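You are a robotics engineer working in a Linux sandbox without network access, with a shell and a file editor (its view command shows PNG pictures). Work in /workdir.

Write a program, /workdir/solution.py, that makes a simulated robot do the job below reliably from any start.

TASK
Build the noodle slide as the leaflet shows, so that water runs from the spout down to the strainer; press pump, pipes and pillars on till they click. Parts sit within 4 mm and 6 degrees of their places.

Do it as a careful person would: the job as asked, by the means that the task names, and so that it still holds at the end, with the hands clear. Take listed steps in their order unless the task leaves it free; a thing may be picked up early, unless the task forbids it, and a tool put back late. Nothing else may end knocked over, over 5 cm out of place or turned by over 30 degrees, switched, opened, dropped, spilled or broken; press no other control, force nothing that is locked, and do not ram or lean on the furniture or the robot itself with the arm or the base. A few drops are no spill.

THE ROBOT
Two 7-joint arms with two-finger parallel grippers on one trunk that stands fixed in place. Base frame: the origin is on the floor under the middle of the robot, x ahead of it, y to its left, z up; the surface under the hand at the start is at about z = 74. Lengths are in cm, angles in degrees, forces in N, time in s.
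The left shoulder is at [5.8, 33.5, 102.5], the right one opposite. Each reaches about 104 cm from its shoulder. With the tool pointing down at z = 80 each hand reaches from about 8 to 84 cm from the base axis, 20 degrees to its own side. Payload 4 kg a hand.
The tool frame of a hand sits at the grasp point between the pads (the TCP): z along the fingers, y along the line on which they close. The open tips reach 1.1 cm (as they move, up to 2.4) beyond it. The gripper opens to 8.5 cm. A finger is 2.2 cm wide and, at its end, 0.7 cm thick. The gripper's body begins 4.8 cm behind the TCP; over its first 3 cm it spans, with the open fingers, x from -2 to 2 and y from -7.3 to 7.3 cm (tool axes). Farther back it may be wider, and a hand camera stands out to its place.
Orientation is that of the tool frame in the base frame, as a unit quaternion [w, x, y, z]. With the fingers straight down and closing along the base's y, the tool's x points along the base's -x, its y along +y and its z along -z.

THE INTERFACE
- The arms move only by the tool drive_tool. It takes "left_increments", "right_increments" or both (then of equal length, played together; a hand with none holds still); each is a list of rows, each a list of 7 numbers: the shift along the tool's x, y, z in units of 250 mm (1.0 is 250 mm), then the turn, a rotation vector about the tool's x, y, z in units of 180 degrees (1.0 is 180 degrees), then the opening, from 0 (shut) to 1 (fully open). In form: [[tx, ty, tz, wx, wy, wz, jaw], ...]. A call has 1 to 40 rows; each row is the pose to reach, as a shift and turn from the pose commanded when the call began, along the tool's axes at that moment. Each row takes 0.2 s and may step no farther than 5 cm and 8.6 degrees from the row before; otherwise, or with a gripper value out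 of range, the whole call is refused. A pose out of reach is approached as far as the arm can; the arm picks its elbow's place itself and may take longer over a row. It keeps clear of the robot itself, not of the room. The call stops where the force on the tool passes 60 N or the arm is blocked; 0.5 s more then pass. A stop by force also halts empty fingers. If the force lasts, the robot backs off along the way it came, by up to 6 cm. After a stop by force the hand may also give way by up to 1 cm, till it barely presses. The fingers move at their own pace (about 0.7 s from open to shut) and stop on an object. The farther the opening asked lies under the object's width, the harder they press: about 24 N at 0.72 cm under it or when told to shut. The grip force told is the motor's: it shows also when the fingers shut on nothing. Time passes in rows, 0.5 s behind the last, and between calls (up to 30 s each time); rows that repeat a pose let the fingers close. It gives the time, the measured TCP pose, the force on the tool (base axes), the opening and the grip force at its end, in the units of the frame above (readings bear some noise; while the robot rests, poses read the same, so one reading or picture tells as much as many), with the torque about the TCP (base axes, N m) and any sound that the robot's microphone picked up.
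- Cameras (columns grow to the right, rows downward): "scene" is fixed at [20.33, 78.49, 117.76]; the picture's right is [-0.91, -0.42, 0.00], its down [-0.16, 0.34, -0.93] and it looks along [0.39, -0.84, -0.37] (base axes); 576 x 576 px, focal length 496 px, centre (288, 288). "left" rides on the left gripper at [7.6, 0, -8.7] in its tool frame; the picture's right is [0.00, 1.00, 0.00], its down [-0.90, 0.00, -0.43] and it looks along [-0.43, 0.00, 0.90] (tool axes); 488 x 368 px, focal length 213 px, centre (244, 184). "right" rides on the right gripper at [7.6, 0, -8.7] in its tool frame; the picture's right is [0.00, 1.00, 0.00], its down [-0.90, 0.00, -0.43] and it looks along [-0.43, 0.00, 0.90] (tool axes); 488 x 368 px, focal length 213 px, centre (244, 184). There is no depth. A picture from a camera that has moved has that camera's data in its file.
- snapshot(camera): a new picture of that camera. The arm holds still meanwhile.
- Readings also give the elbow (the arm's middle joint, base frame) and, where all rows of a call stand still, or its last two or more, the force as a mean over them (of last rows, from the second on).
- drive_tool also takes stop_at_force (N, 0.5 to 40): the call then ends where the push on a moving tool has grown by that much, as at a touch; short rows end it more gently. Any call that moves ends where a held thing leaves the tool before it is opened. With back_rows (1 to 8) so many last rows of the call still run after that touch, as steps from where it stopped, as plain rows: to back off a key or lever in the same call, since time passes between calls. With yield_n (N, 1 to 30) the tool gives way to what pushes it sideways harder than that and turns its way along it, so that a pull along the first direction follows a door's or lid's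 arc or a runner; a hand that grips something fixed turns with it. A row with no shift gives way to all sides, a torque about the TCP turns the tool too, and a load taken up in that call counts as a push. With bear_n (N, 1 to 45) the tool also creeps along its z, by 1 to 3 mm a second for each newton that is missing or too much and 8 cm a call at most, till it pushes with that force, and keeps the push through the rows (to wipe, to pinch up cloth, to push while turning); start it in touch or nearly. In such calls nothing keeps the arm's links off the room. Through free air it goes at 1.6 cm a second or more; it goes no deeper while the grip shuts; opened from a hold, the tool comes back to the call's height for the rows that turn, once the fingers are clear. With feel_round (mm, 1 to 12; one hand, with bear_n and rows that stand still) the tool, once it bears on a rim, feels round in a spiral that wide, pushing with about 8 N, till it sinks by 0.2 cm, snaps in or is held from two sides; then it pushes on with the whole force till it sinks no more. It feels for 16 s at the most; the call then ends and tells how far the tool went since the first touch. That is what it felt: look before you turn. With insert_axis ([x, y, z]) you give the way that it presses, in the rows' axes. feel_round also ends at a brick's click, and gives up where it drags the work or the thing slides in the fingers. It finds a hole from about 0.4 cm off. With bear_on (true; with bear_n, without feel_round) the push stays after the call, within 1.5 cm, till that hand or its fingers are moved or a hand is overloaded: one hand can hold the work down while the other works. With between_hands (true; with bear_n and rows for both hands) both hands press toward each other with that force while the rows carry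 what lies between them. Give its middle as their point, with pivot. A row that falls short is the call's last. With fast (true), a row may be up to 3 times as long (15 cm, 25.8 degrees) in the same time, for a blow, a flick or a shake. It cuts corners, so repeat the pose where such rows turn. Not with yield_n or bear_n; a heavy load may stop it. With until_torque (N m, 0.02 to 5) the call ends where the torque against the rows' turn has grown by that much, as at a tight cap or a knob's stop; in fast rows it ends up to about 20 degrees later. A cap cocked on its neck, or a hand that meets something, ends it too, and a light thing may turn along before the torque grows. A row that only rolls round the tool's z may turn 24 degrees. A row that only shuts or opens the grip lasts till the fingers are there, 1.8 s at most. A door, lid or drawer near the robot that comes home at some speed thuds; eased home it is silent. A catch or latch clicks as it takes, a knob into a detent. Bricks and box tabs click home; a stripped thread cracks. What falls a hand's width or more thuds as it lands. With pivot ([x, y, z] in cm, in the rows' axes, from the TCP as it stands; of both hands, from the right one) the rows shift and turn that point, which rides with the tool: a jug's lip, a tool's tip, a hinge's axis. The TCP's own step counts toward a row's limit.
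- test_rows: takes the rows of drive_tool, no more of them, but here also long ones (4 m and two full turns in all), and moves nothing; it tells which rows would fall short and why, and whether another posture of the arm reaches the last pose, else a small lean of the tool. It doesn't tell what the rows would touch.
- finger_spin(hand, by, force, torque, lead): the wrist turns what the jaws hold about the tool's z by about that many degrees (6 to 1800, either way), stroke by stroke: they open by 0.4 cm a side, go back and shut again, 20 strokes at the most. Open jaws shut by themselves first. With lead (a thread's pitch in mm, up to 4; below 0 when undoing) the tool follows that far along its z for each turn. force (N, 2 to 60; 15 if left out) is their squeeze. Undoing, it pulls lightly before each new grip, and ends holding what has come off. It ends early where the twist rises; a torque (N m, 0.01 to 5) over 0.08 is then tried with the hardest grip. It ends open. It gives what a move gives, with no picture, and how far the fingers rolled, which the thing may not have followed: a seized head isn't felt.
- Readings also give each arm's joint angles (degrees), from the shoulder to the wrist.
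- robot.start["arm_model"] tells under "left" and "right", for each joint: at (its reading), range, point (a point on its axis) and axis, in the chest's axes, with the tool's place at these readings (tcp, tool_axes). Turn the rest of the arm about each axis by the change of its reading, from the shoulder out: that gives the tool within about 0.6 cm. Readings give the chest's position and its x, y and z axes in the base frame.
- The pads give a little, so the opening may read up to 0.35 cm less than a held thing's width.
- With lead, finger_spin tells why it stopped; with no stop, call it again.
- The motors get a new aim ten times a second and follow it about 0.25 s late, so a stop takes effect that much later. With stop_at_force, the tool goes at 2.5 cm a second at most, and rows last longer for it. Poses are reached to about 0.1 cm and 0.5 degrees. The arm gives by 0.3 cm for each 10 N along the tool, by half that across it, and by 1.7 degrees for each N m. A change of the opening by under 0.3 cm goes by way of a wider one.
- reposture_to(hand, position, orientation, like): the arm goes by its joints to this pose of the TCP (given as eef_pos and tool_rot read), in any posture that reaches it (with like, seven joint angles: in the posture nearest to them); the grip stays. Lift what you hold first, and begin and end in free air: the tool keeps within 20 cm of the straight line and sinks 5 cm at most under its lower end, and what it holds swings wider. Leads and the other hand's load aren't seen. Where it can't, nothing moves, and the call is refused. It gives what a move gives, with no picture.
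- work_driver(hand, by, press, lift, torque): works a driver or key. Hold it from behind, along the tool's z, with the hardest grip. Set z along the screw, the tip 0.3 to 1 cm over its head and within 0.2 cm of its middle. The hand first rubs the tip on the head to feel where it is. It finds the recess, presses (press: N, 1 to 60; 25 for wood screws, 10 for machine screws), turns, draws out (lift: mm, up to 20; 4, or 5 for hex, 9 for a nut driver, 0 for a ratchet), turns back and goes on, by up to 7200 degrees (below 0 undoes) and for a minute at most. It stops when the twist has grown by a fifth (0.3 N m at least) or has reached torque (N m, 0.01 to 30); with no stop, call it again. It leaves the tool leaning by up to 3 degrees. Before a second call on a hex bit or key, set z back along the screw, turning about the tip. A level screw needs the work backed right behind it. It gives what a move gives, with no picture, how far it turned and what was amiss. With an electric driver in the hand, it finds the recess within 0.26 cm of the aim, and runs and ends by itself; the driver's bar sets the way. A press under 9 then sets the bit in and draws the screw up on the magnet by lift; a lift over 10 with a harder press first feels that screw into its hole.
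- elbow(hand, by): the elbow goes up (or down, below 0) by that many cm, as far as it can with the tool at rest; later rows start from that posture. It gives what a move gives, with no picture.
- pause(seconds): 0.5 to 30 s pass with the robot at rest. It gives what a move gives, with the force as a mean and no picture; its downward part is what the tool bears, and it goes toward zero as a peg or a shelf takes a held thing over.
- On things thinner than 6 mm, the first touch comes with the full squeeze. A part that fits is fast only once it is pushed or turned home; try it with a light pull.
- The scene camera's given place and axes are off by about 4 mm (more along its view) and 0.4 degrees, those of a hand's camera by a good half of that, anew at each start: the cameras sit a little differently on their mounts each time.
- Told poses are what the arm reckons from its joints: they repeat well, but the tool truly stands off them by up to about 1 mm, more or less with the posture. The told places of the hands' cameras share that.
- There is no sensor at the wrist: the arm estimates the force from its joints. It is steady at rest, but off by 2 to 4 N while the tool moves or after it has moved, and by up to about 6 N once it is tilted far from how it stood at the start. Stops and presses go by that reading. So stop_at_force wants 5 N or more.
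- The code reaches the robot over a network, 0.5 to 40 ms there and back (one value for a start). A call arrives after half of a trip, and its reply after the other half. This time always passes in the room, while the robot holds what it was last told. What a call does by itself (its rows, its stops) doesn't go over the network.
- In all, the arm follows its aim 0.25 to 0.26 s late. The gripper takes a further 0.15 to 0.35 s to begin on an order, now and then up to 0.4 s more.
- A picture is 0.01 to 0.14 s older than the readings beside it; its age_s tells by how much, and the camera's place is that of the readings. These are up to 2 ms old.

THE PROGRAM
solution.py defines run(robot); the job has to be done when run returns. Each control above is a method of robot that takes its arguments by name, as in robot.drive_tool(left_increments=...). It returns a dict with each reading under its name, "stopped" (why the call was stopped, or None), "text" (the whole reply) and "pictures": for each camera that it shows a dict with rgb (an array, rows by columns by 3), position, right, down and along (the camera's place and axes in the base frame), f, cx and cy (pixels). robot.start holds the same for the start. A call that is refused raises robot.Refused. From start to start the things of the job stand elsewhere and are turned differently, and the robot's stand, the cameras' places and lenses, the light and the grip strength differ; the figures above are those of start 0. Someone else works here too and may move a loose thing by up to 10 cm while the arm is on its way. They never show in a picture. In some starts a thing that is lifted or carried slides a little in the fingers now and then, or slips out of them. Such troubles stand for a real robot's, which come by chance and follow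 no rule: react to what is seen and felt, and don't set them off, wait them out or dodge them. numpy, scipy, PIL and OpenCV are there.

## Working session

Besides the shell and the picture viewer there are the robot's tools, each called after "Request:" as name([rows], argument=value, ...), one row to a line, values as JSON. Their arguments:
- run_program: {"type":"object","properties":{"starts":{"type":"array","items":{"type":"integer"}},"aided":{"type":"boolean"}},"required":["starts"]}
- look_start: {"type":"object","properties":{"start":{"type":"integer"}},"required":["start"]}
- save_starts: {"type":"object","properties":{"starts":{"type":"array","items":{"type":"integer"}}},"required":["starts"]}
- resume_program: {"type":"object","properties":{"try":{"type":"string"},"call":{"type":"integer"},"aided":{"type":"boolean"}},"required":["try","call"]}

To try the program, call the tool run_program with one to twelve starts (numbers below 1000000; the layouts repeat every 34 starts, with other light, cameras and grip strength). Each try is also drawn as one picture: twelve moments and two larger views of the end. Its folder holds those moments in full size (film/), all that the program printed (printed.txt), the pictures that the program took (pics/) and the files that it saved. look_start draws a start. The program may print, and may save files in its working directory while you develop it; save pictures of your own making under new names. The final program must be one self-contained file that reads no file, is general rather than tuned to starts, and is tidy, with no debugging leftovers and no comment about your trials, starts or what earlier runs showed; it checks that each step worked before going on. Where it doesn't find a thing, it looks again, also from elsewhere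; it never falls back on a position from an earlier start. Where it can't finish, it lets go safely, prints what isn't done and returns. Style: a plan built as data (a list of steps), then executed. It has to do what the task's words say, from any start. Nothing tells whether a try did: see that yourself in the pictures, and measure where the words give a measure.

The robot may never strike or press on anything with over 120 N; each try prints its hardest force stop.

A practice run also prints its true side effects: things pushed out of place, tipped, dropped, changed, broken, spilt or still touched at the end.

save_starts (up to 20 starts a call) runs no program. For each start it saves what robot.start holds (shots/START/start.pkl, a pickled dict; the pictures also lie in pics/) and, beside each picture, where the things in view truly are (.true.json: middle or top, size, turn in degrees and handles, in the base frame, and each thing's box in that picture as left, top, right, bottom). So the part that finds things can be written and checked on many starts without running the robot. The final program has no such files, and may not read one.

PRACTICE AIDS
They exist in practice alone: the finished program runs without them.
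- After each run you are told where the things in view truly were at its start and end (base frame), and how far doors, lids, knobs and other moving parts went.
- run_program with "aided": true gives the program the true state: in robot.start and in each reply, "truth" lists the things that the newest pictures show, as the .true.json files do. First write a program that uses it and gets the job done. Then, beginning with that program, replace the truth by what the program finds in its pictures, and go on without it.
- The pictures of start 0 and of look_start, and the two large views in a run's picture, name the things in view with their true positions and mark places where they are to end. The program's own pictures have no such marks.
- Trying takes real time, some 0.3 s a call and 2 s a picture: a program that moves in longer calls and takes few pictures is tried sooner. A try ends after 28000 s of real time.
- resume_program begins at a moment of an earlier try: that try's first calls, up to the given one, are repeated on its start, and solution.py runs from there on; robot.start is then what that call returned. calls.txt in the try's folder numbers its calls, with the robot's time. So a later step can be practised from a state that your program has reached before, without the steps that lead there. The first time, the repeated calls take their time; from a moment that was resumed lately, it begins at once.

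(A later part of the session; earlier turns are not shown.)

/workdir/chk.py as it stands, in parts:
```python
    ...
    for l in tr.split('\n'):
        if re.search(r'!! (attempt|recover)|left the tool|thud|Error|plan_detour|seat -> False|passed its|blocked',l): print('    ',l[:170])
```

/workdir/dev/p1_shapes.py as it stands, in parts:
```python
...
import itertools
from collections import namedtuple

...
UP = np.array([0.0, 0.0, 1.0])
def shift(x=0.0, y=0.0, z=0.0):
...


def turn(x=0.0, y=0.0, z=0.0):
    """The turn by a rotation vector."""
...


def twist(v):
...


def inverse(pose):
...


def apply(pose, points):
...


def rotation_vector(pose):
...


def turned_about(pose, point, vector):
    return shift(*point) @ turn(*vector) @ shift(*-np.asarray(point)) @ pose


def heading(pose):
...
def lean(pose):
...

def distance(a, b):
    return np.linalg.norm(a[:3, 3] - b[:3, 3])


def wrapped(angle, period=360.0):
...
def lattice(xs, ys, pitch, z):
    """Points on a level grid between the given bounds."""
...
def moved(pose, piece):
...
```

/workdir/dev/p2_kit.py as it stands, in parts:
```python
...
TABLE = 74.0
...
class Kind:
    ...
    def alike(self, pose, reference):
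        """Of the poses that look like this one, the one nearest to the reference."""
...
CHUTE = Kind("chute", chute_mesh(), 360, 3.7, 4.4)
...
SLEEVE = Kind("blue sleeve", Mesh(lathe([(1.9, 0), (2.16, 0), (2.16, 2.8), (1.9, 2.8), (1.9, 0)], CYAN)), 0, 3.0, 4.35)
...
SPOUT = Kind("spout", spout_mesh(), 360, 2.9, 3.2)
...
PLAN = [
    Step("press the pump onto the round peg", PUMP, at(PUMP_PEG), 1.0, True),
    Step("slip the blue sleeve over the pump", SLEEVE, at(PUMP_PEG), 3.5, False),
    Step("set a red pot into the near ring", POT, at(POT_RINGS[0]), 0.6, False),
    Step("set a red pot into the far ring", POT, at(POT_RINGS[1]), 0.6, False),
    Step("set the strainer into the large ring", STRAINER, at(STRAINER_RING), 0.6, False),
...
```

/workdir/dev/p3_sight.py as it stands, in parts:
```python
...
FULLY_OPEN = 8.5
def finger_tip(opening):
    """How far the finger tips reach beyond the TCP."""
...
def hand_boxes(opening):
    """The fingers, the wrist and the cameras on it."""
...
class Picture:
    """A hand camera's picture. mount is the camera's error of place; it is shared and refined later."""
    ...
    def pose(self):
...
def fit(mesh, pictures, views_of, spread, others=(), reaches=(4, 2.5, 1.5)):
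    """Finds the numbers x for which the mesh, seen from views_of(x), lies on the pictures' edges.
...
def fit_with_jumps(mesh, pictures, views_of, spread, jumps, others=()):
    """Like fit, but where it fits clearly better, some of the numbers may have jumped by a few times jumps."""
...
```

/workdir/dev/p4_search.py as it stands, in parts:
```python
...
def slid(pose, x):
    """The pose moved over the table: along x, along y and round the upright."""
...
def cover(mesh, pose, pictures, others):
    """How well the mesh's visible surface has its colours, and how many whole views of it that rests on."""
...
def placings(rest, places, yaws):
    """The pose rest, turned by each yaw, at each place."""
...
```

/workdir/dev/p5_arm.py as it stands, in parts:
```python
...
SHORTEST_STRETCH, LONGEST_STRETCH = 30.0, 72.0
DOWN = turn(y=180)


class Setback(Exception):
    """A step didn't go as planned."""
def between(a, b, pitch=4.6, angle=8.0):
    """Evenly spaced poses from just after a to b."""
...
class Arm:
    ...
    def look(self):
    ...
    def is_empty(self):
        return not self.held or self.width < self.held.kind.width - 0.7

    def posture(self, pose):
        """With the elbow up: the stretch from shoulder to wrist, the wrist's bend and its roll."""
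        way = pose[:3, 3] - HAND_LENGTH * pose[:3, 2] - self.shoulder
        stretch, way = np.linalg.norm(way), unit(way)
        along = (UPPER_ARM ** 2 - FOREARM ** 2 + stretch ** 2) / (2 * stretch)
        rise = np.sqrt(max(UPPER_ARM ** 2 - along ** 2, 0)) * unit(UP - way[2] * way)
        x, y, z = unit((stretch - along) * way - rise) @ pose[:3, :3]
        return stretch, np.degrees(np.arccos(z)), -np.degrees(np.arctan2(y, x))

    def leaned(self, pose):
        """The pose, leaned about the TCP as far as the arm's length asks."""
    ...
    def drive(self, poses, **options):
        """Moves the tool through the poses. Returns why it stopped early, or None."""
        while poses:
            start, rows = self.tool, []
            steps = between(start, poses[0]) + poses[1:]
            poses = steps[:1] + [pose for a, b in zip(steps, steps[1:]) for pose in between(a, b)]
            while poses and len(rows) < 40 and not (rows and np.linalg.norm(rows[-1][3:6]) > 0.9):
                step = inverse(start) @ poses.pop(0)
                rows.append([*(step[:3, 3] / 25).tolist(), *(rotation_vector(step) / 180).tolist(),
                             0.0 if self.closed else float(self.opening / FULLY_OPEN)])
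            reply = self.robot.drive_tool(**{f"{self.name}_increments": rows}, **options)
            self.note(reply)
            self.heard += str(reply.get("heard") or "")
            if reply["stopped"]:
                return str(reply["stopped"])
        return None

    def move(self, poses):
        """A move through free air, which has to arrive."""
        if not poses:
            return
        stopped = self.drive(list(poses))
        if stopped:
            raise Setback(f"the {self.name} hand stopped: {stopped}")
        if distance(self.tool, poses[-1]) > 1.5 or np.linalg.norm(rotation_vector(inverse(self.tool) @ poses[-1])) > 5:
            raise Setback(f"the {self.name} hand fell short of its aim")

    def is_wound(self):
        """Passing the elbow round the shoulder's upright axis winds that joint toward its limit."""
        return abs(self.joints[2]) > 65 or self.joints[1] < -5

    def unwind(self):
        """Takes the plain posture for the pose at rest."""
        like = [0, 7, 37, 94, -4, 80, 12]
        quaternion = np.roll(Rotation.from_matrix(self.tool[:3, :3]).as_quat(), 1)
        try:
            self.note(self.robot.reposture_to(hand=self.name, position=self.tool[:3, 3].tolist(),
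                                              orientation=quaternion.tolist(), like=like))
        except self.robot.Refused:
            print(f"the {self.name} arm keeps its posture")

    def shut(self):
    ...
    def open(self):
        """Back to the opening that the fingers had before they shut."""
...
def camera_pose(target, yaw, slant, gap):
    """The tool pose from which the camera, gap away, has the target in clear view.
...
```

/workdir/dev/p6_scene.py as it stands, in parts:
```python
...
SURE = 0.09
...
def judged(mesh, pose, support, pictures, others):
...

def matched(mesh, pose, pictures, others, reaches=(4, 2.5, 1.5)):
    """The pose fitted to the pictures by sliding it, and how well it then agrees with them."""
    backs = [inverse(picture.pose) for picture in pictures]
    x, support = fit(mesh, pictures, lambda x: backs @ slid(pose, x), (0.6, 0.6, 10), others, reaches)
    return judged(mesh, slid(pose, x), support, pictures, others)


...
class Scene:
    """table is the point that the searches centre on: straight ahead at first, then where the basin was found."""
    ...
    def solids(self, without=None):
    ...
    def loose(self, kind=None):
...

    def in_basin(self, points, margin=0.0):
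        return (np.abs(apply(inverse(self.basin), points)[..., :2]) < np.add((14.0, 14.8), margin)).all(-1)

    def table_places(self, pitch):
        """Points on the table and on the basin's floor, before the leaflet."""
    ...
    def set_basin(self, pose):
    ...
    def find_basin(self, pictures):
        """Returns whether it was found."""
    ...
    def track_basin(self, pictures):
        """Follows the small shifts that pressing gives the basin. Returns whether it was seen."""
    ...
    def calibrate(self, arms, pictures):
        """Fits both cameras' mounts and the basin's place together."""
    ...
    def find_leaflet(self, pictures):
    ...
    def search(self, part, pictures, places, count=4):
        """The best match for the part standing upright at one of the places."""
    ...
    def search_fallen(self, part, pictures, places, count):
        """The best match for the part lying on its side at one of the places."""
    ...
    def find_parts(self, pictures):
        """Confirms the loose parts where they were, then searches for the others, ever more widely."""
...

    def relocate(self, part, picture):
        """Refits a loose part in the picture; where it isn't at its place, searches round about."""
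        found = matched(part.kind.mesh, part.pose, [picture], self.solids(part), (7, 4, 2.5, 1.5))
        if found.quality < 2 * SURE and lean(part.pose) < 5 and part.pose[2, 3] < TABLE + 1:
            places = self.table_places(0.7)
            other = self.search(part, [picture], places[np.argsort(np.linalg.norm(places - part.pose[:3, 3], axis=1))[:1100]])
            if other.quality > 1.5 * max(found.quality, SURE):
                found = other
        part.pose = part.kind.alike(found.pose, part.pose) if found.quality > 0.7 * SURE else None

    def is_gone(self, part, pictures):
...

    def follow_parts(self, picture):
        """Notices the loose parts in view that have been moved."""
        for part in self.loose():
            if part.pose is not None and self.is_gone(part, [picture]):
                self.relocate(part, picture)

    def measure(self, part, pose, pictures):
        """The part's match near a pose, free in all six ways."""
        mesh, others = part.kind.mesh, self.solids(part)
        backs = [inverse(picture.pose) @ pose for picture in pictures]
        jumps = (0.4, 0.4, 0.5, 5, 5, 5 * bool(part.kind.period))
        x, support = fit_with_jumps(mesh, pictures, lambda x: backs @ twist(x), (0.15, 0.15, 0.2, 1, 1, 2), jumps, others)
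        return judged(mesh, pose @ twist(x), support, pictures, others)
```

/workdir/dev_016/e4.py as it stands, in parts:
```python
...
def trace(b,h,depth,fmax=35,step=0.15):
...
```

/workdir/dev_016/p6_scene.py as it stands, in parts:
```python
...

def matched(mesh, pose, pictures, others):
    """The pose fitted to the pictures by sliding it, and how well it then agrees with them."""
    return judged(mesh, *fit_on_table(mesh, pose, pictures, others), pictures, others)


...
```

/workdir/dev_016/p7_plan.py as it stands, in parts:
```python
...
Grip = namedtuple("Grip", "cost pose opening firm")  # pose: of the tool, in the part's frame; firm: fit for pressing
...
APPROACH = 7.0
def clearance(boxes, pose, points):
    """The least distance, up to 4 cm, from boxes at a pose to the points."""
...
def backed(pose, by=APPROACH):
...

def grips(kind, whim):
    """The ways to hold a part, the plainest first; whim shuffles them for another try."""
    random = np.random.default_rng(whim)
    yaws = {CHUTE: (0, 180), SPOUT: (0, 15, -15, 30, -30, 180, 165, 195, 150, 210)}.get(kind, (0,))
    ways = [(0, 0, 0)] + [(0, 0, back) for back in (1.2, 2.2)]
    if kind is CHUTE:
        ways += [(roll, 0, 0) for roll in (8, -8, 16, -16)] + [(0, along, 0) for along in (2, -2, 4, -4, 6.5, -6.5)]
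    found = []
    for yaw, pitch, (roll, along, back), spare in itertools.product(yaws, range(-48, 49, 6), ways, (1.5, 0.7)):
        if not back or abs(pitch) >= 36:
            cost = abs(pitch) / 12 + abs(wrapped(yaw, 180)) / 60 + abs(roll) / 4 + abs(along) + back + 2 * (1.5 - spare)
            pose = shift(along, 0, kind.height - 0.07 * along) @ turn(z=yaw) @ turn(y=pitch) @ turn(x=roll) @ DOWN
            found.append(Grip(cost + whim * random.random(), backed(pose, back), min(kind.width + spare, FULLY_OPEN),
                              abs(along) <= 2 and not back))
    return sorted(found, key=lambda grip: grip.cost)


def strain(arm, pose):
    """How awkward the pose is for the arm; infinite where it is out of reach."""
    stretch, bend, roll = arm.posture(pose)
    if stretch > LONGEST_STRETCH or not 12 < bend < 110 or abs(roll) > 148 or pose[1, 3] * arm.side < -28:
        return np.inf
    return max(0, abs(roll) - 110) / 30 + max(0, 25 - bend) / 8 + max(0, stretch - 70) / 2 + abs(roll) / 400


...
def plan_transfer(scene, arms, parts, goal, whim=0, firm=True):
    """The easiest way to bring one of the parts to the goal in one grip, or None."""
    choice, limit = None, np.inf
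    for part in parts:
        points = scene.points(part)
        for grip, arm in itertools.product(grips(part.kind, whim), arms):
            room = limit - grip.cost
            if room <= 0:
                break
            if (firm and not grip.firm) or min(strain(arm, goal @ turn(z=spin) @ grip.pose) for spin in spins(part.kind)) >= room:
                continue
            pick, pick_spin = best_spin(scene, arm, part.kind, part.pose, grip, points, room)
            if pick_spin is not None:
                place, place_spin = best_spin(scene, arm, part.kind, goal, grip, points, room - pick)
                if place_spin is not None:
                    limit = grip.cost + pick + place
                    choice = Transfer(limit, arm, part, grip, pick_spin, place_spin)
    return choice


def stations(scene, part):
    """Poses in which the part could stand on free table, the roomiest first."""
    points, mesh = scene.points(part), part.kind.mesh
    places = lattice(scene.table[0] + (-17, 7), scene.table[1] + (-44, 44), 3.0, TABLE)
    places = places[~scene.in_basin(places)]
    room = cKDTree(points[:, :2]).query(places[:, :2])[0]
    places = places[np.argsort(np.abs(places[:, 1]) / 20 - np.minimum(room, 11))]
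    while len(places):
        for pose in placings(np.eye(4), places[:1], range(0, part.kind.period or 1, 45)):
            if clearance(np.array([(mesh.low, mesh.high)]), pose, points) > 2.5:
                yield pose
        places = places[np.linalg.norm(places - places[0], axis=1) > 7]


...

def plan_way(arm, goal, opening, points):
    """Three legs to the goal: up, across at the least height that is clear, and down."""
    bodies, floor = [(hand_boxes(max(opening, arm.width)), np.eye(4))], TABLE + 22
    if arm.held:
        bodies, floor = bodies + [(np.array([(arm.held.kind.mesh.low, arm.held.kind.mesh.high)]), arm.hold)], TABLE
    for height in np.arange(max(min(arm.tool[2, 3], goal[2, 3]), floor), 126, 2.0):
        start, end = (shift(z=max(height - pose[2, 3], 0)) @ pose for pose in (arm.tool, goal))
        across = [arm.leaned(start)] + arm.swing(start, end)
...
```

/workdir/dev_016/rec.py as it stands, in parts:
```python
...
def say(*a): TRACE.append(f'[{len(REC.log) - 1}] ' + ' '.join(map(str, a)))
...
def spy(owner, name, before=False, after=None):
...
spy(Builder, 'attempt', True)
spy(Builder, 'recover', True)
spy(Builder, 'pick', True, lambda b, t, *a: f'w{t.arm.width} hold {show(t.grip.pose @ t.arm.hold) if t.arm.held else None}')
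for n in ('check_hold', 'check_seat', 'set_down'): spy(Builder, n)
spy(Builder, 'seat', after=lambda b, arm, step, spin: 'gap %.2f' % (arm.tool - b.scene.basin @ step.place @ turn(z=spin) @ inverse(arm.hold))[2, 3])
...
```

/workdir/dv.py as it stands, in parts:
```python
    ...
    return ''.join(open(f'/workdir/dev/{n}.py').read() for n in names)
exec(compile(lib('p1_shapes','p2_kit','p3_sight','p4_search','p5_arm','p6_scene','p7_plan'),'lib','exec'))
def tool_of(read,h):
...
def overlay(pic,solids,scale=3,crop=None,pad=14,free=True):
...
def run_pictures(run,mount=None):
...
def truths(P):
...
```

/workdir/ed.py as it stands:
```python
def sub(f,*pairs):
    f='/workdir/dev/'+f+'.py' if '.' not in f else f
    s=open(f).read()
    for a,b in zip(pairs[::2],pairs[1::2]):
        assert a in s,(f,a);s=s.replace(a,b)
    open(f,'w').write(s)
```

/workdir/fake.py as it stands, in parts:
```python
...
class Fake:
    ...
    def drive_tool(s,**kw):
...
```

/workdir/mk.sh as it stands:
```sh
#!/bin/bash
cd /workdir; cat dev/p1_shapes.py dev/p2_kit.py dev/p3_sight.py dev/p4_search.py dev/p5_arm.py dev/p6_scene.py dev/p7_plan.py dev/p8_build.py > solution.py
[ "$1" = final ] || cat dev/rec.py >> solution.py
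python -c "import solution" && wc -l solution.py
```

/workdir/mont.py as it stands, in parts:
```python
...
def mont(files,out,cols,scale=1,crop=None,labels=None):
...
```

```bash
cd /workdir && cat > t29.py <<'E'
from dv import *
np.set_printoptions(precision=2,suppress=True,linewidth=200)
P,m=run_pictures('016_start3');ims=[]
for lo,hi in ((179,199),(248,265),(284,303),(304,321),(322,339)):
    S=[p for p in P if lo<=p.call<=hi][:8];T=truths(S);sc=Scene();sc.set_basin(shift(51.63,1.98,74));sc.find_leaflet(S);free=list(sc.parts)
    for a,b,t in T:
        p=[p for p in free if p.kind is KIND[a]]
        if not p: continue
        p=p[0];free.remove(p)
        if a=='red': red=p;tr=t
        else: p.pose=b
    t=time.time();f=sc.search_fallen(red,S,sc.table_places(1.0),12);t1=time.time();u=sc.search(red,S,sc.table_places(1.0),12)
    print(len(S),f.quality,apply(f.pose,red.kind.mesh.middle),f.pose[:3,2],'true',tr['centre'],tr['yaw'],tr['tilt'],'upright q',u.quality,f'{t1-t:.0f}s')
    p=max(S,key=lambda p:cover(red.kind.mesh,f.pose,[p],[])[1]);im=overlay(p,[(red.kind.mesh,f.pose)],3,True,20);ims.append(cv2.resize(im,None,fx=330/max(im.shape),fy=330/max(im.shape)))
mont(ims,'v/a.png',5,1.0)
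E
python t29.py
```

```text
8 0.3312626474290537 [ 60.41 -19.66  75.29] [-0.84  0.54 -0.04] true [60.3, -19.6, 75.3] -123.0 92 upright q 0.03804746238021283 3s
8 0.3628467228910955 [ 60.44 -19.63  75.29] [-0.84  0.54 -0.04] true [60.3, -19.6, 75.3] -123.0 92 upright q 0.04149446233904957 3s
8 0.3583155530345443 [ 60.41 -19.66  75.29] [-0.84  0.55 -0.04] true [60.3, -19.6, 75.3] -123.0 92 upright q 0.04371060375957791 3s
8 0.3335319101146486 [ 60.44 -19.69  75.29] [-0.84  0.54 -0.04] true [60.3, -19.6, 75.3] -123.0 92 upright q 0.030594722542346024 4s
8 0.39016211784047683 [ 60.44 -19.68  75.29] [-0.84  0.54 -0.04] true [60.3, -19.6, 75.3] -123.0 92 upright q 0.027816192641688844 3s
```

View /workdir/v/a.png

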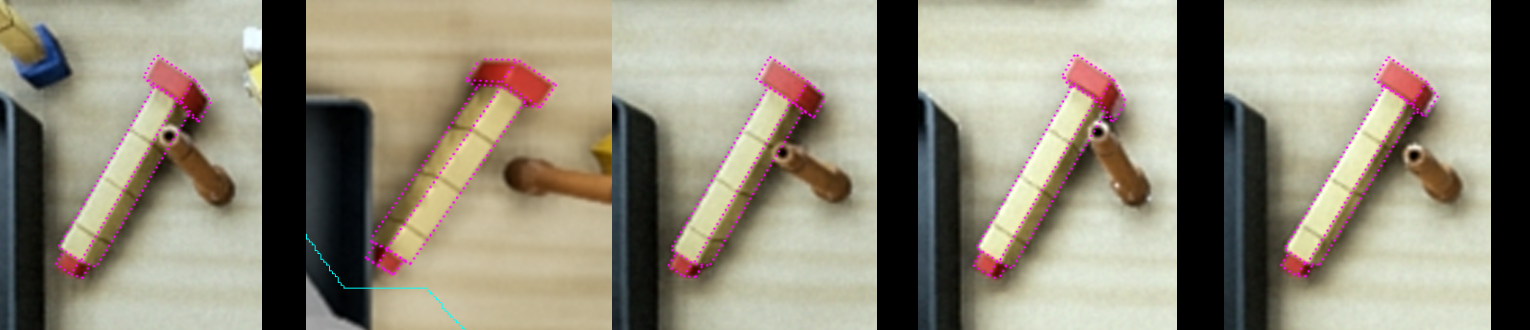

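```bash
cd /workdir && cat > t30.py <<'E'
from dv import *
import re
np.set_printoptions(precision=2,suppress=True,linewidth=200)
R={}
for pat in sys.argv[1:]:
  for d in sorted(glob.glob(f'runs/{pat}*')):
    run=d[5:];P,m=run_pictures(run);tr=open(d+'/trace.txt').read();sets=[]
    if 'Traceback' not in tr: sets.append(('final',P[-4:],10**6))
    for c in re.findall(r'\[(\d+)\]\s+find_parts',tr)[1:4]: sets.append(('survey',[p for p in P if p.call<=int(c)][-8:],int(c)))
    for tag,S,c in sets:
        n=len([x for x in re.findall(r'\[(\d+)\]\s+check_seat ->',tr) if int(x)<c])
        b=[x for x in re.findall(r'\[(\d+)\]\s+track_basin -> True <\[([^\]]*)\] yaw(\S+)',tr) if int(x[0])<=c]
        if not b: continue
        sc=Scene()
        for st in PLAN[:n]: [p for p in sc.loose(st.kind)][0].step=st
        sc.set_basin(shift(*np.array(b[-1][1].split(),float))@turn(z=float(b[-1][2])));sc.track_basin(S)
        for p in sc.parts:
            if p.step and not p.step.clicks:
                f=sc.measure(p,p.pose,S);e=inverse(p.pose)@p.kind.alike(f.pose,p.pose);mid=apply(e,p.kind.mesh.middle*UP)-p.kind.mesh.middle*UP
                R.setdefault((tag,p.step.text),[]).append((*cover(p.kind.mesh,p.pose,S,sc.solids(p)),f.quality,np.hypot(*mid[:2]),abs(mid[2]),lean(e),abs(heading(e))))
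for k,v in sorted(R.items()): v=np.array(v);print(k[0],k[1][:36].ljust(36),len(v),'min',v.min(0)[:3],'max',v.max(0)[3:])
E
OMP_NUM_THREADS=1 timeout 570 python t30.py 016 015
```

```text
final set a chute on the blue pillar       9 min [0.88 3.67 0.27] max [0.21 0.17 0.83 0.59]
final set a chute on the red pillar        9 min [0.89 0.56 0.34] max [0.12 0.09 1.07 0.72]
final set a chute on the white pillar      9 min [0.9  3.18 0.31] max [0.19 0.12 1.7  0.46]
final set a chute on the yellow pillar     9 min [0.89 2.95 0.31] max [0.07 0.06 0.65 0.95]
final set a red pot into the far ring      9 min [0.54 2.87 0.18] max [0.12 0.24 0.52 0.  ]
final set a red pot into the near ring     9 min [0.77 2.73 0.27] max [0.11 0.37 6.01 0.  ]
final set the spout on the brown pipe, ove 9 min [0.89 0.46 0.31] max [0.1  0.06 1.18 1.6 ]
final set the strainer into the large ring 9 min [0.76 1.7  0.29] max [0.13 0.17 0.81 0.  ]
final slip the blue sleeve over the pump   9 min [0.28 1.44 0.07] max [0.07 0.08 0.44 0.  ]
survey set a chute on the blue pillar       7 min [0.8  5.25 0.24] max [0.12 0.13 2.35 0.31]
survey set a chute on the red pillar        6 min [0.82 2.13 0.21] max [0.16 0.45 1.09 0.39]
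survey set a chute on the white pillar      7 min [0.91 3.39 0.3 ] max [0.11 0.07 1.49 0.58]
survey set a chute on the yellow pillar     7 min [0.89 2.83 0.31] max [0.1  0.07 0.61 0.28]
survey set a red pot into the far ring      16 min [0.52 4.3  0.15] max [0.21 0.25 1.18 0.  ]
survey set a red pot into the near ring     17 min [0.72 3.99 0.2 ] max [0.14 0.22 1.61 0.  ]
survey set the strainer into the large ring 14 min [0.79 1.16 0.26] max [0.11 0.14 4.95 0.  ]
survey slip the blue sleeve over the pump   17 min [0.33 1.46 0.08] max [0.1  0.18 0.4  0.  ]
```

```bash
cd /workdir && cat > e.py <<'E'
from ed import sub
sub('p5_arm','''        return abs(self.joints[2]) > 65 or''','''        return abs(self.joints[2]) > 60 or''','''        like = [0, 7, 37, 94, -4, 80, 12]
''','','like=like))','like=PLAIN_POSTURE))','''DOWN = turn(y=180)
''','''PLAIN_POSTURE = [-32, 7, 0, 94, 0, 80, 6]
DOWN = turn(y=180)
''','''        stopped = self.drive(list(poses))
        if stopped:
            raise Setback(f"the {self.name} hand stopped: {stopped}")
''','''        stopped = self.drive(list(poses))
        if self.held and self.is_empty():
            raise Setback(f"the {self.held.kind.name} slipped out of the fingers")
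        if stopped:
            raise Setback(f"the {self.name} hand stopped: {stopped}")
''','''        return not self.held or self.width < self.held.kind.width - 0.7
''','''        return not self.held or self.width < self.held.kind.width - 0.9
''')
s=open('dev/p6_scene.py').read()
a=s.index('    def measure(')
s=s[:a]+'''    def misfit(self, part, step, pictures):
        """The part's match near its seat, free in all six ways, and how far off that is (1 is the limit)."""
        kind, others = part.kind, self.solids(part)
        seat = kind.alike(self.basin @ step.place, part.pose)
        backs = [inverse(picture.pose) @ seat for picture in pictures]
        x, support = fit_with_jumps(kind.mesh, pictures, lambda x: backs @ twist(x), (0.15, 0.15, 0.2, 1, 1, 2),
                                    (0.4, 0.4, 0.5, 5, 5, 5 * bool(kind.period)), others)
        error = kind.alike(twist(x), np.eye(4))
        dx, dy, dz = apply(error, kind.mesh.middle * UP) - kind.mesh.middle * UP
        return (judged(kind.mesh, seat @ error, support, pictures, others),
                max(np.hypot(dx, dy) / 0.4, dz / 0.8, lean(error) / 4.5, abs(heading(error)) / 4.5))

    def review(self, pictures):
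        """A part that only rests on its seat and is clearly seen off it counts as loose again."""
        for part in self.parts:
            if part.step and not part.step.clicks and part.kind is not SLEEVE:
                found, misfit = self.misfit(part, part.step, pictures)
                if found.quality > SURE and misfit > 1.5:
                    part.step, part.pose = None, found.pose
                elif self.is_gone(part, pictures):
                    part.step, part.pose = None, None
'''
open('dev/p6_scene.py','w').write(s)
sub('p6_scene','''    def in_basin(''','''    def undone(self):
        return [step for step in PLAN if not any(part.step is step for part in self.parts)]

    def in_basin(''',
'''        found = matched(part.kind.mesh, part.pose, [picture], self.solids(part), (7, 4, 2.5, 1.5))
''','''        found = self.refit(part, picture, part.pose, (0.4, 0.4, 6), (0.5, 0.3, 0))
''','''    def relocate(''','''    def refit(self, part, picture, frame, spread, jumps):
        """The part's match after sliding it along and across the frame's heading and turning it."""
        mesh, others, back = part.kind.mesh, self.solids(part), inverse(picture.pose)
        axes = turn(z=heading(frame))[:3, :3]
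        x, support = fit_with_jumps(mesh, [picture], lambda x: [back @ slid(part.pose, axes @ x)], spread, jumps, others)
        return judged(mesh, slid(part.pose, axes @ x), support, [picture], others)

    def relocate(''','''def matched(mesh, pose, pictures, others, reaches=(4, 2.5, 1.5)):''','''def matched(mesh, pose, pictures, others):''','(0.6, 0.6, 10), others, reaches)','(0.6, 0.6, 10), others)',
'''            if other.quality > 1.5 * max(found.quality, SURE):
''','''            if other.quality > 1.5 * max(found.quality, SURE) and (distance(other.pose, found.pose) > 1 or found.quality < SURE):
''')

s=open('dev/p7_plan.py').read()
a=s.index('def grips(');b=s.index('def strain')
s=s[:a]+'''def upright_grips(kind):
    """(cost, pose, firm) of the grips from above, straight or leaning."""
    yaws = {CHUTE: (0, 180), SPOUT: (0, 15, -15, 30, -30, 180, 165, 195, 150, 210)}.get(kind, (0,))
    ways = [(0, 0)]
    if kind is CHUTE:
        ways += [(roll, 0) for roll in (8, -8, 16, -16)] + [(0, along) for along in (2, -2, 4, -4, 6.5, -6.5)]
    for yaw, pitch, (roll, along) in itertools.product(yaws, range(-48, 49, 6), ways):
        yield (abs(pitch) / 12 + abs(wrapped(yaw, 180)) / 60 + abs(roll) / 4 + abs(along),
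               shift(along, 0, kind.height - 0.07 * along) @ turn(z=yaw) @ turn(y=pitch) @ turn(x=roll) @ DOWN, abs(along) <= 2)


def fallen_grips(kind):
    """The same for a part on its side: the finger tips reach past its axis by a bite."""
    pitches = [sign * pitch for pitch in (42, 48, 54, 66, 78, 90) for sign in (1, -1)]
    heights = min(kind.height, 0.7 * kind.mesh.high[2]), 0.5 * kind.mesh.high[2]
    for pitch, height, bite in itertools.product(pitches, heights, (1.6, 1.1, 0.7, 0.35, 0.0)):
        if bite + 1.1 * np.cos(np.radians(pitch)) > 0.65:
            yield (abs(abs(pitch) - 46) / 12 + (heights[0] - height) / 2 + 2 * (1.6 - bite),
                   backed(shift(z=height) @ turn(y=pitch) @ DOWN, finger_tip(kind.width) - bite), False)


def grips(part, whim):
    """The ways to hold a part, the plainest first; whim shuffles them for another try."""
    kind, random = part.kind, np.random.default_rng(whim)
    ways = fallen_grips(kind) if is_fallen(part.pose) else upright_grips(kind)
    return sorted((Grip(cost + 2 * (1.5 - spare) + whim * random.random(), pose, min(kind.width + spare, FULLY_OPEN), firm)
                   for cost, pose, firm in ways for spare in (1.5, 0.7)), key=lambda grip: grip.cost)


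'''+s[b:]
a=s.index('def stations(');b=s.index('def plan_way')
s=s[:a]+'''def stations(scene, part, rest):
    """Poses like rest in which the part could be set on free table, the roomiest first."""
    points, mesh = scene.points(part), part.kind.mesh
    places = lattice(scene.table[0] + (-17, 7), scene.table[1] + (-44, 44), 3.0, TABLE)
    places = places[~scene.in_basin(places)]
    room = cKDTree(points[:, :2]).query(places[:, :2])[0]
    places = places[np.argsort(np.abs(places[:, 1]) / 20 - np.minimum(room, 11))]
    while len(places):
        for pose in placings(rest, places[:1], range(0, 360 if is_fallen(rest) else part.kind.period or 1, 45)):
            if clearance(np.array([(mesh.low, mesh.high)]), pose, points) > 2.5:
                yield pose
        places = places[np.linalg.norm(places - places[0], axis=1) > 7]


def plan_detour(scene, arms, parts, goal, whim):
    """(transfer, station) that sets one of the parts down where it is easier to take, else a neighbour in its way.

    A fallen part is stood up, or first laid so that it can be stood up.
    """
    def gap(other):
        return min(distance(other.pose, part.pose) for part in parts)

    def helps(mover, station):
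        home, mover.pose = mover.pose, station
        if mover in parts and is_fallen(station):
            onward = plan_transfer(scene, arms, [mover], shift(*station[:2, 3], TABLE), firm=False)
        else:
            onward = plan_transfer(scene, arms, parts, goal, firm=not is_fallen(parts[0].pose))
        mover.pose = home
        return onward

    neighbours = sorted((other for other in scene.loose() if other.pose is not None and other not in parts
                         and gap(other) < 18), key=lambda other: gap(other) - other.kind.mesh.high[2] / 3)
    fallback = None
    for mover in parts + neighbours:
        if not plan_transfer(scene, arms, [mover], mover.pose, firm=False):
            continue
        rests = [np.eye(4)] + [mover.kind.fallen] * is_fallen(mover.pose)
        for station in itertools.chain(*(itertools.islice(stations(scene, mover, rest), 40) for rest in rests)):
            transfer = plan_transfer(scene, arms, [mover], station, whim, firm=False)
            if transfer and helps(mover, station):
                return transfer, station
            if transfer and mover not in parts:
                fallback = fallback or (transfer, station)
                break
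    if not fallback:
        raise Setback(f"no grip on the {parts[0].kind.name} is within reach")
    return fallback


'''+s[b:]
open('dev/p7_plan.py','w').write(s)
sub('p7_plan','grips(part.kind, whim)','grips(part, whim)','''    if stretch > LONGEST_STRETCH or not 12 < bend < 110 or abs(roll) > 148 or pose[1, 3] * arm.side < -28:
        return np.inf
    return max(0, abs(roll) - 110) / 30 + max(0, 25 - bend) / 8 + max(0, stretch - 70) / 2 + abs(roll) / 400
''','''    if not (SHORTEST_STRETCH < stretch <= LONGEST_STRETCH and 12 < bend < 110 and abs(roll) < 148
            and lean(pose @ DOWN) < 56 and pose[1, 3] * arm.side > -28):
        return np.inf
    return (max(0, abs(roll) - 110) / 30 + abs(roll) / 400 + max(0, 25 - bend) / 8
            + max(0, stretch - 70) / 2 + max(0, 40 - stretch) / 5)
''')
sub('p1_shapes','''def distance(''','''def is_fallen(pose):
    return bool(lean(pose) > 45)


def distance(''','''def turned_about(''','''def angle_between(a, b):
    return np.linalg.norm(rotation_vector(inverse(a) @ b))


def turned_about(''')
sub('p5_arm','np.linalg.norm(rotation_vector(inverse(self.tool) @ poses[-1])) > 5','angle_between(self.tool, poses[-1]) > 5')
E
python e.py; cat > dev/p8_build.py <<'E'


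# ---------------------------------------------------------------- doing the steps

SURVEY = turn(z=180) @ turn(y=25) @ DOWN
CLOSE_VIEWS = ((40, 20, 26), (0, 5, 20), (-100, -10, 18))
WIDE_VIEWS = ((40, 25, 40), (-60, 25, 40))
HOVER = 2.0
TOUCH, PUSH, PRESS = 8.0, 12.0, 24.0
TRIES = 12


class Builder:
    def __init__(self, robot):
        self.robot = robot
        self.arms = [Arm(robot, "left"), Arm(robot, "right")]
        self.scene = Scene()
        self.surveys = 0

    # -------- getting about

    def travel(self, arm, goal, opening=None):
        opening = opening or arm.opening
        up, across, down = plan_way(arm, goal, opening, self.scene.points(arm.held))
        arm.move(up)
        arm.opening = opening
        arm.move(across)
        arm.move(down)

    def park(self, arm):
        rest = shift(36, 52 * arm.side, 108) @ turn(z=180 + 25 * arm.side) @ DOWN
        if distance(arm.tool, rest) > 2:
            self.travel(arm, rest)
        if arm.is_wound():
            arm.unwind()

    def make_ready(self, arm):
        """Parks the other arm, and this one too if it has to unwind."""
        for other in self.arms:
            if other is not arm or arm.is_wound():
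                self.park(other)

    # -------- looking

    def survey(self):
        """Pictures of the whole table from above, each time from other places."""
        pictures = []
        dx, dy = 5 * min(self.surveys, 1) * np.cos(2.4 * self.surveys + np.array([0, np.pi / 2]))
        self.surveys += 1
        for arm in self.arms:
            self.make_ready(arm)
            far = 30 if arm.side > 0 else -40
            for x, y in ((-8, far), (15, far), (12, 8 * arm.side), (-8, 16 * arm.side)):
                self.travel(arm, arm.leaned(shift(*self.scene.table + (x + dx, y + dy, 34)) @ SURVEY), FULLY_OPEN)
                pictures.append(arm.look())
        return pictures

    def basin_views(self, views):
        """Pictures of the basin from (yaw, slant, gap), or from as much farther as is clear."""
        pictures = []
        points, boxes = self.scene.points(), hand_boxes(FULLY_OPEN)
        for arm in self.arms[::-1]:
            self.make_ready(arm)
            for yaw, slant, nearest in views:
                for gap in range(nearest, 50, 3):
                    pose = arm.leaned(camera_pose(self.scene.basin[:3, 3], 180 + yaw * arm.side, slant, gap))
                    if min(clearance(boxes, arm.leaned(shift(z=z) @ pose), points) for z in (0, 5, 10)) > 3.5:
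                        self.travel(arm, pose, FULLY_OPEN)
                        pictures.append(arm.look())
                        break
        return pictures

    def get_bearings(self):
        """Finds the basin, the leaflet and the parts; the first time it also calibrates the cameras."""
        scene = self.scene
        if scene.leaflet is not None:
            pictures = self.survey()
            if not scene.track_basin(pictures) and not scene.find_basin(pictures):
                raise Setback("the basin isn't to be seen")
            scene.review(pictures)
            scene.find_parts(pictures)
            return
        pictures = self.survey() if self.surveys else [arm.first_picture for arm in self.arms]
        self.surveys = int(not scene.find_basin(pictures)) * (self.surveys + 1)
        if scene.basin is None:
            raise Setback("the basin isn't to be seen")
        pictures = self.survey()
        scene.calibrate(self.arms, pictures)
        scene.find_leaflet(pictures)
        scene.find_parts(pictures)
        scene.calibrate(self.arms, pictures + self.basin_views(CLOSE_VIEWS))
E
echo
```

```text
(no output)
```

```bash
cd /workdir && python - <<'E'
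s=open('dev/p8_build.py').read()
s=s[:s.index('    def get_bearings')]
s=s.replace('''        self.robot = robot
        self.arms''','''        self.arms''').replace('''        self.surveys = 0

''','''        self.surveys, self.calibrated = 0, False
        self.scene.find_basin([Picture(robot.start["pictures"][arm.name], arm.width, arm.mount) for arm in self.arms])

''',1)
s+='''    def first_look(self):
        """Finds everything on the table and calibrates the cameras on the basin."""
        pictures = self.survey()
        if self.scene.basin is None and not self.scene.find_basin(pictures):
            raise Setback("the basin isn't to be seen")
        self.scene.calibrate(self.arms, pictures)
        self.scene.find_leaflet(pictures)
        self.scene.find_parts(pictures)
        self.scene.calibrate(self.arms, pictures + self.basin_views(CLOSE_VIEWS))
        self.calibrated = True

    def look_again(self):
        pictures = self.survey()
        if not self.scene.track_basin(pictures) and not self.scene.find_basin(pictures):
            raise Setback("the basin isn't to be seen")
        self.scene.review(pictures)
        self.scene.find_parts(pictures)

    def inspect(self):
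        """A last look at the whole slide."""
        pictures = self.basin_views(WIDE_VIEWS)
        self.scene.track_basin(pictures)
        self.scene.review(pictures)

    def measure_hold(self, arm, picture):
        """Measures how the part lies in the fingers now. Returns whether it was made out."""
        kind, view = arm.held.kind, inverse(picture.pose) @ arm.tool
        x, support = fit_with_jumps(kind.mesh, [picture], lambda x: [view @ twist(x) @ arm.hold],
                                    (0.08, 0.03, 0.04, 0.2, 0.5, 0.5), (0.35, 0, 0.35, 0, 4, 6 * (kind is SPOUT)))
        arm.hold = twist(x) @ arm.hold
        return support > 0.12

    # -------- handling

    def approach(self, arm, part, grip):
        """Brings the open fingers round the part, which has to be where it was expected."""
        expected, name = part.pose, part.kind.name
        self.make_ready(arm)
        self.travel(arm, arm.leaned(backed(expected @ grip.pose)), grip.opening)
        picture = arm.look()
        self.scene.relocate(part, picture)
        if part.pose is None or distance(part.pose, expected) > 1.0 or angle_between(part.pose, expected) > 12:
            raise Setback(f"the {name} isn't where it was")
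        self.scene.follow_parts(picture)
        aim = part.pose @ grip.pose
        if clearance(hand_boxes(grip.opening), aim, self.scene.points(part)) < 0.05:
            raise Setback(f"something stands in the way of the {name}")
        arm.move([arm.leaned(backed(aim, APPROACH - 1))])
        if arm.drive([arm.leaned(pose) for pose in between(arm.tool, aim, 1.0)], stop_at_force=TOUCH + 1):
            raise Setback(f"the hand touched something on its way to the {name}")
        arm.move([aim])
        if self.scene.is_gone(part, [arm.look()]):
            raise Setback(f"the {name} isn't where it was")

    def pick(self, transfer):
        arm, part, kind = transfer.arm, transfer.part, transfer.part.kind
        part.pose = part.pose @ turn(z=transfer.pick_spin)
        self.approach(arm, part, transfer.grip)
        arm.shut()
        if abs(arm.width - kind.width) > 0.5:
            raise Setback(f"the fingers missed the {kind.name}")
        # The pads have centred the part and squared its flat sides.
        square = arm.tool @ inverse(transfer.grip.pose)
        part.pose = slid(part.pose, (*(square - part.pose)[:2, 3], 0))
        free_turn = 6 if kind is SPOUT else 0
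        found = self.scene.refit(part, arm.look(), turn(z=-90) @ heading_of(arm.tool[:3, 1]),
                                 (0.2, 0.1, 1 + free_turn / 2), (0.35, 0, free_turn))
        part.pose = arm.source = kind.alike(found.pose, square)
        arm.held, arm.hold = part, inverse(arm.tool) @ part.pose

    def lower(self, arm, aim, depth):
        """Lowers the tool to the aim and a little beyond, till the part touches."""
        arm.move([shift(z=depth + 0.7) @ aim])
        arm.drive(between(arm.tool, shift(z=-0.7) @ aim, 0.25), stop_at_force=TOUCH)
        arm.check_grip()

    def let_go(self, arm):
        if arm.held:
            arm.held.pose = None if arm.is_empty() else arm.tool @ arm.hold
        arm.held = None
        arm.open()
        arm.move([arm.leaned(pose) for pose in between(arm.tool, backed(arm.tool), 1.5)])

    def set_down(self, arm, pose):
        part = arm.held
        self.travel(arm, arm.leaned(shift(z=HOVER + 1) @ pose @ inverse(arm.hold)))
        self.measure_hold(arm, arm.look())
        self.lower(arm, pose @ inverse(arm.hold), 0.8)
        self.let_go(arm)
        part.pose = pose
        self.scene.relocate(part, arm.look())

    def seat(self, arm, step, spin):
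        """One go at fitting the held part. Returns whether it clicked or sank to its seat."""
        def aim():
            return self.scene.basin @ step.place @ turn(z=spin) @ inverse(arm.hold)

        def gap():
            return arm.tool[2, 3] - aim()[2, 3]

        def home():
            return "snap" in arm.heard if step.clicks else gap() < min(0.55 * step.depth, 0.7)

        def bear(force, **options):
            arm.drive([arm.tool] * 8, bear_n=force, insert_axis=(-arm.tool[2, :3]).tolist(), **options)
            arm.check_grip()

        self.travel(arm, arm.leaned(shift(z=step.depth + HOVER) @ aim()))
        picture = arm.look()
        if not self.measure_hold(arm, picture):
            raise Setback(f"the {step.kind.name} has shifted in the fingers")
        arm.held.pose = arm.tool @ arm.hold
        self.scene.track_basin([picture])
        if clearance(hand_boxes(arm.width), aim(), self.scene.points(arm.held)) < 0.1:
            raise Setback(f"the {step.kind.name} lies too crooked in the fingers")
        arm.heard = ""
        self.lower(arm, aim(), step.depth)
        if not home():
            bear(PUSH)
        if not home() and gap() > 0.55 * step.depth:
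            bear(TOUCH, feel_round=5)
        if not home() and step.clicks and gap() < 0.7 * step.depth:
            bear(PRESS)
        return home()

    def free_hands(self):
        """Puts back what is held and lifts the hands clear."""
        for arm in self.arms:
            if not arm.is_empty():
                self.set_down(arm, arm.source)
            elif arm.closed or clearance(hand_boxes(arm.width), arm.tool, self.scene.points()) < 2 or arm.tool[2, 3] < TABLE + 8:
                self.let_go(arm)

    # -------- steps

    def fit_part(self, transfer, step):
        """Picks the part, seats it and checks the seat: by its click, else by sight."""
        arm, part, scene = transfer.arm, transfer.part, self.scene
        self.pick(transfer)
        if not any(self.seat(arm, step, transfer.place_spin) for _ in range(3)):
            raise Setback(f"the {part.kind.name} doesn't go on")
        if step.clicks:
            part.step = step
        self.let_go(arm)
        pictures = [arm.look()]
        scene.track_basin(pictures)
        if not step.clicks:
            found, misfit = scene.misfit(part, step, pictures)
            if misfit > 1 or found.quality < 0.7 * SURE:
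                part.pose = found.pose if found.quality > SURE else None
                raise Setback(f"the {part.kind.name} doesn't sit right")
        part.step, part.pose = step, scene.basin @ step.place

    def attempt(self, step, whim):
        """Does the step, or a detour that makes it possible."""
        parts, goal = [part for part in self.scene.loose(step.kind) if part.pose is not None], self.scene.basin @ step.place
        if not parts:
            raise Setback(f"the {step.kind.name} isn't to be seen")
        transfer = plan_transfer(self.scene, self.arms, parts, goal, whim)
        if transfer:
            self.fit_part(transfer, step)
        else:
            transfer, station = plan_detour(self.scene, self.arms, parts, goal, whim)
            self.pick(transfer)
            self.set_down(transfer.arm, station @ turn(z=transfer.place_spin))

    def build(self):
        """Works on the first step that isn't done; after a setback it looks at everything anew."""
        tries, setbacks, unsure = Counter(), Counter(), True
        while self.scene.undone() and tries[self.scene.undone()[0].text] < TRIES:
            text = self.scene.undone()[0].text
            tries[text] += 1
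            try:
                if unsure:
                    self.free_hands()
                    (self.look_again if self.calibrated else self.first_look)()
                unsure = False
                self.attempt(self.scene.undone()[0], setbacks[text] // 2)
                if not self.scene.undone():
                    self.inspect()
            except Setback as setback:
                print(f"{text}: {setback}")
                setbacks[text] += 1
                unsure = True

    def withdraw(self):
        """Leaves both hands empty and clear of the slide."""
        for _ in range(3):
            try:
                self.free_hands()
                for arm in self.arms:
                    self.park(arm)
                return
            except Setback as setback:
                print(f"withdrawing: {setback}")


def run(robot):
    builder = Builder(robot)
    builder.build()
    builder.withdraw()
    for step in builder.scene.undone():
        print("not done:", step.text)
'''
s=s.replace('''turn(z=-90) @ heading_of(arm.tool[:3, 1]),
                                 (0.2''','''heading(arm.tool @ DOWN), (0.2''')
open('dev/p8_build.py','w').write(s)
from ed import sub
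sub('p1_shapes','from collections import namedtuple','from collections import Counter, namedtuple')
sub('p5_arm','''        if self.held and self.is_empty():
            raise Setback(f"the {self.held.kind.name} slipped out of the fingers")
        if stopped''','''        self.check_grip()
        if stopped''','''    def posture(''','''    def check_grip(self):
        if self.held and self.is_empty():
            raise Setback(f"the {self.held.kind.name} slipped out of the fingers")

    def posture(''','''            reply = self.robot.drive_tool(**{f"{self.name}_increments": rows}, **options)
''','''            try:
                reply = self.robot.drive_tool(**{f"{self.name}_increments": rows}, **options)
            except self.robot.Refused as refusal:
                raise Setback(f"a move was refused: {refusal}")
''')
sub('p6_scene','def refit(self, part, picture, frame, spread, jumps):','def refit(self, part, picture, yaw, spread, jumps):',"along and across the frame's heading and turning it","along and across the direction yaw and turning it",'turn(z=heading(frame))','turn(z=yaw)','self.refit(part, picture, part.pose,','self.refit(part, picture, heading(part.pose),')
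E
python - <<'E'
from dv import *
print(heading(turn(z=30)@turn(y=45)@DOWN@DOWN), heading(turn(z=30)@turn(y=92)), heading(turn(z=30)@turn(y=92)@turn(z=90)))
E
```

```text
29.999999999999993 29.999999999999996 119.99999999999999
```

```bash
cd /workdir && python - <<'E'
from ed import sub
sub('p8_build','''        # The pads have centred the part and squared its flat sides.
        square = arm.tool @ inverse(transfer.grip.pose)
        part.pose = slid(part.pose, (*(square - part.pose)[:2, 3], 0))
        free_turn''','''        # The pads centre the part and square its flat sides, so only its place along them is open.
        free_turn''','kind.alike(found.pose, square)','kind.alike(found.pose, part.pose)',
'''        picture = arm.look()
        self.scene.relocate(part, picture)
''','''        self.scene.follow_parts(part, arm.look())
''','''        self.scene.follow_parts(picture)
''','')
sub('p6_scene','''    def follow_parts(self, picture):
        """Notices the loose parts in view that have been moved."""
        for part in self.loose():
            if part.pose is not None and self.is_gone(part, [picture]):''','''    def follow_parts(self, target, picture):
        """Refits the target and any other loose part in view that has been moved."""
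        for part in self.loose():
            if part is target or (part.pose is not None and self.is_gone(part, [picture])):''')
sub('dev/rec.py',"spy(Builder, 'recover', True)","spy(Builder, 'look_again', True)\nspy(Arm, 'unwind', after=lambda a: a.joints)\nspy(Scene, 'misfit')\nspy(Builder, 'fit_part')",
"for n in ('check_hold', 'check_seat', 'set_down'): spy(Builder, n)","""spy(Builder, 'set_down')
_mh = Builder.measure_hold
def measure_hold(b, arm, picture):
    old = arm.hold; r = _mh(b, arm, picture); d = arm.hold @ inverse(old)
    say('    check_hold -> (' + str(np.r_[d[:3, 3], rotation_vector(d)]), '%.2f)' % fit(arm.held.kind.mesh, [picture], lambda x: [inverse(picture.pose) @ arm.tool @ arm.hold], [1])[1]); return r
Builder.measure_hold = measure_hold
DROPS = {}
_pick = Builder.pick
def pick(b, t):
    _pick(b, t); arm = t.arm
    if DROPS.get(t.part.kind.name):
        h, tilt = DROPS[t.part.kind.name].pop(0); a = np.random.default_rng(int(abs(arm.tool[0, 3]) * 100)).uniform(0, 6.28)
        T = shift(z=h) @ arm.tool; arm.move([arm.leaned(T)])
        if tilt: arm.move([turned_about(arm.tool, apply(arm.tool @ arm.hold, (0, 0, 0)), (tilt * np.cos(a), tilt * np.sin(a), 0))])
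        say('TEST DROP', t.part.kind.name, h, tilt); arm.open(); arm.drive([shift(z=6) @ arm.tool]); arm.shut()
Builder.pick = pick""")
sub('chk.py',"r'check_seat -> .* ([\\d.]+)\\)'","r'misfit -> \\(\\(([\\d.]+)'","!! (attempt|recover)|left the tool|","!! (attempt|look_again)|TEST DROP|")
E
./mk.sh; cat fake.py | head -30; cat t11.py
```

```text
1514 solution.py
# dry run: ideal arm, pictures are the start pictures (only checks for crashes in motion planning)
import pickle,sys,numpy as np
import solution as S
from scipy.spatial.transform import Rotation
class Fake:
    class Refused(Exception): pass
    def __init__(s,i):
        s.start=pickle.load(open(f'shots/{i}/start.pkl','rb'));s.r={k:v for k,v in s.start.items() if k!='pictures'};s.n=0
    def drive_tool(s,**kw):
        for h in('left','right'):
            rows=kw.get(h+'_increments')
            if rows:
                T=S.shift(*s.r[h+'_eef_pos']);T[:3,:3]=Rotation.from_quat(np.roll(s.r[h+'_tool_rot'],-1)).as_matrix();P=np.eye(4)
                assert len(rows)<=40
                for r in rows:
                    Q=S.shift(*np.array(r[:3])*25)@S.turn(*np.array(r[3:6])*180)
                    assert S.distance(P,Q)<5 and np.linalg.norm(S.rotation_vector(S.inverse(P)@Q))<8.6;P=Q
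                T=T@Q;s.r[h+'_eef_pos']=T[:3,3].tolist();s.r[h+'_tool_rot']=np.roll(Rotation.from_matrix(T[:3,:3]).as_quat(),1).tolist()
                a=S.Arm.__new__(S.Arm);a.shoulder=np.array([5.8,33.5*(1 if h=='left' else -1),102.5])
                j=list(s.r[h+'_joint angles']);j[6]=a.posture(T)[2]*(1 if h=='left' else -1);s.r[h+'_joint angles']=j
                print(h,len(rows),T[:3,3].round(1),np.round(a.posture(T)))
        return {**s.r,'stopped':None}
    def snapshot(s,camera): return {'pictures':s.start['pictures']}
if __name__=='__main__':
    f=Fake(0);S.REC=S.Recorder(f);b=S.Builder(f);S.Arm.look=lambda s:None;b.survey();b.basin_views(((40, 20, 26), (0, 5, 20), (-100, -10, 18)))
from dv import *
BAS={0:(56.5,-3),1:(56.5,-8),2:(51.5,2),3:(51.5,2),4:(61.5,-3),5:(56.5,-3),6:(51.5,-8),7:(61.5,-8),8:(56.5,-8),9:(56.5,7),10:(51.5,-3),11:(51.5,7),12:(51.5,-8),13:(51.5,7),14:(56.5,-8),15:(66.5,2),16:(61.5,-3),17:(56.5,7),18:(61.5,-13),19:(51.5,-3)}
def true_scene(i):
    s=pickle.load(open(f'shots/{i}/start.pkl','rb'))
    class R: start=s
    arms=[Arm(R,'left'),Arm(R,'right')];sc=Scene();sc.set_basin(shift(*BAS[i],74))
    sc.find_leaflet([Picture(s['pictures'][h],8.5,np.zeros(6)) for h in('left','right')])
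    for k,T in start_truth(i):
        [p for p in sc.parts if p.kind is KIND[k] and p.pose is None][0].pose=T
    return sc,arms
if __name__=='__main__':
  for i in map(int,sys.argv[1:]):
    sc,arms=true_scene(i);t=time.time();out=[]
    for st in PLAN:
        ps=[p for p in sc.loose(st.kind) if p.pose is not None]
        if not ps: out.append('?');continue
        tr=plan_transfer(sc,arms,ps,sc.basin@st.place);d=''
        for _ in range(3):
            if tr: break
            tr,stn=plan_detour(sc,arms,ps,sc.basin@st.place,0);d+=f'[{tr.part.kind.name} {tr.part.pose[:2,3].round()}->{stn[:2,3].round()} {tr.cost:.0f}]';tr.part.pose=stn
            tr=plan_transfer(sc,arms,ps,sc.basin@st.place)
        if d: out.append(d)
        p=tr.part if tr else ps[0]
        out.append(f'{tr.arm.name[0]}{lean(tr.grip.pose@DOWN):.0f}'+(f'({tr.cost:.0f})' if tr.cost>3 else '') if tr else 'NONE'+str(p.pose[:2,3].round()))
        p.step=st;sc.set_basin(sc.basin)
    print(i,(sc.leaflet-sc.basin)[:2,3].round(),' '.join(out),round(time.time()-t))
```

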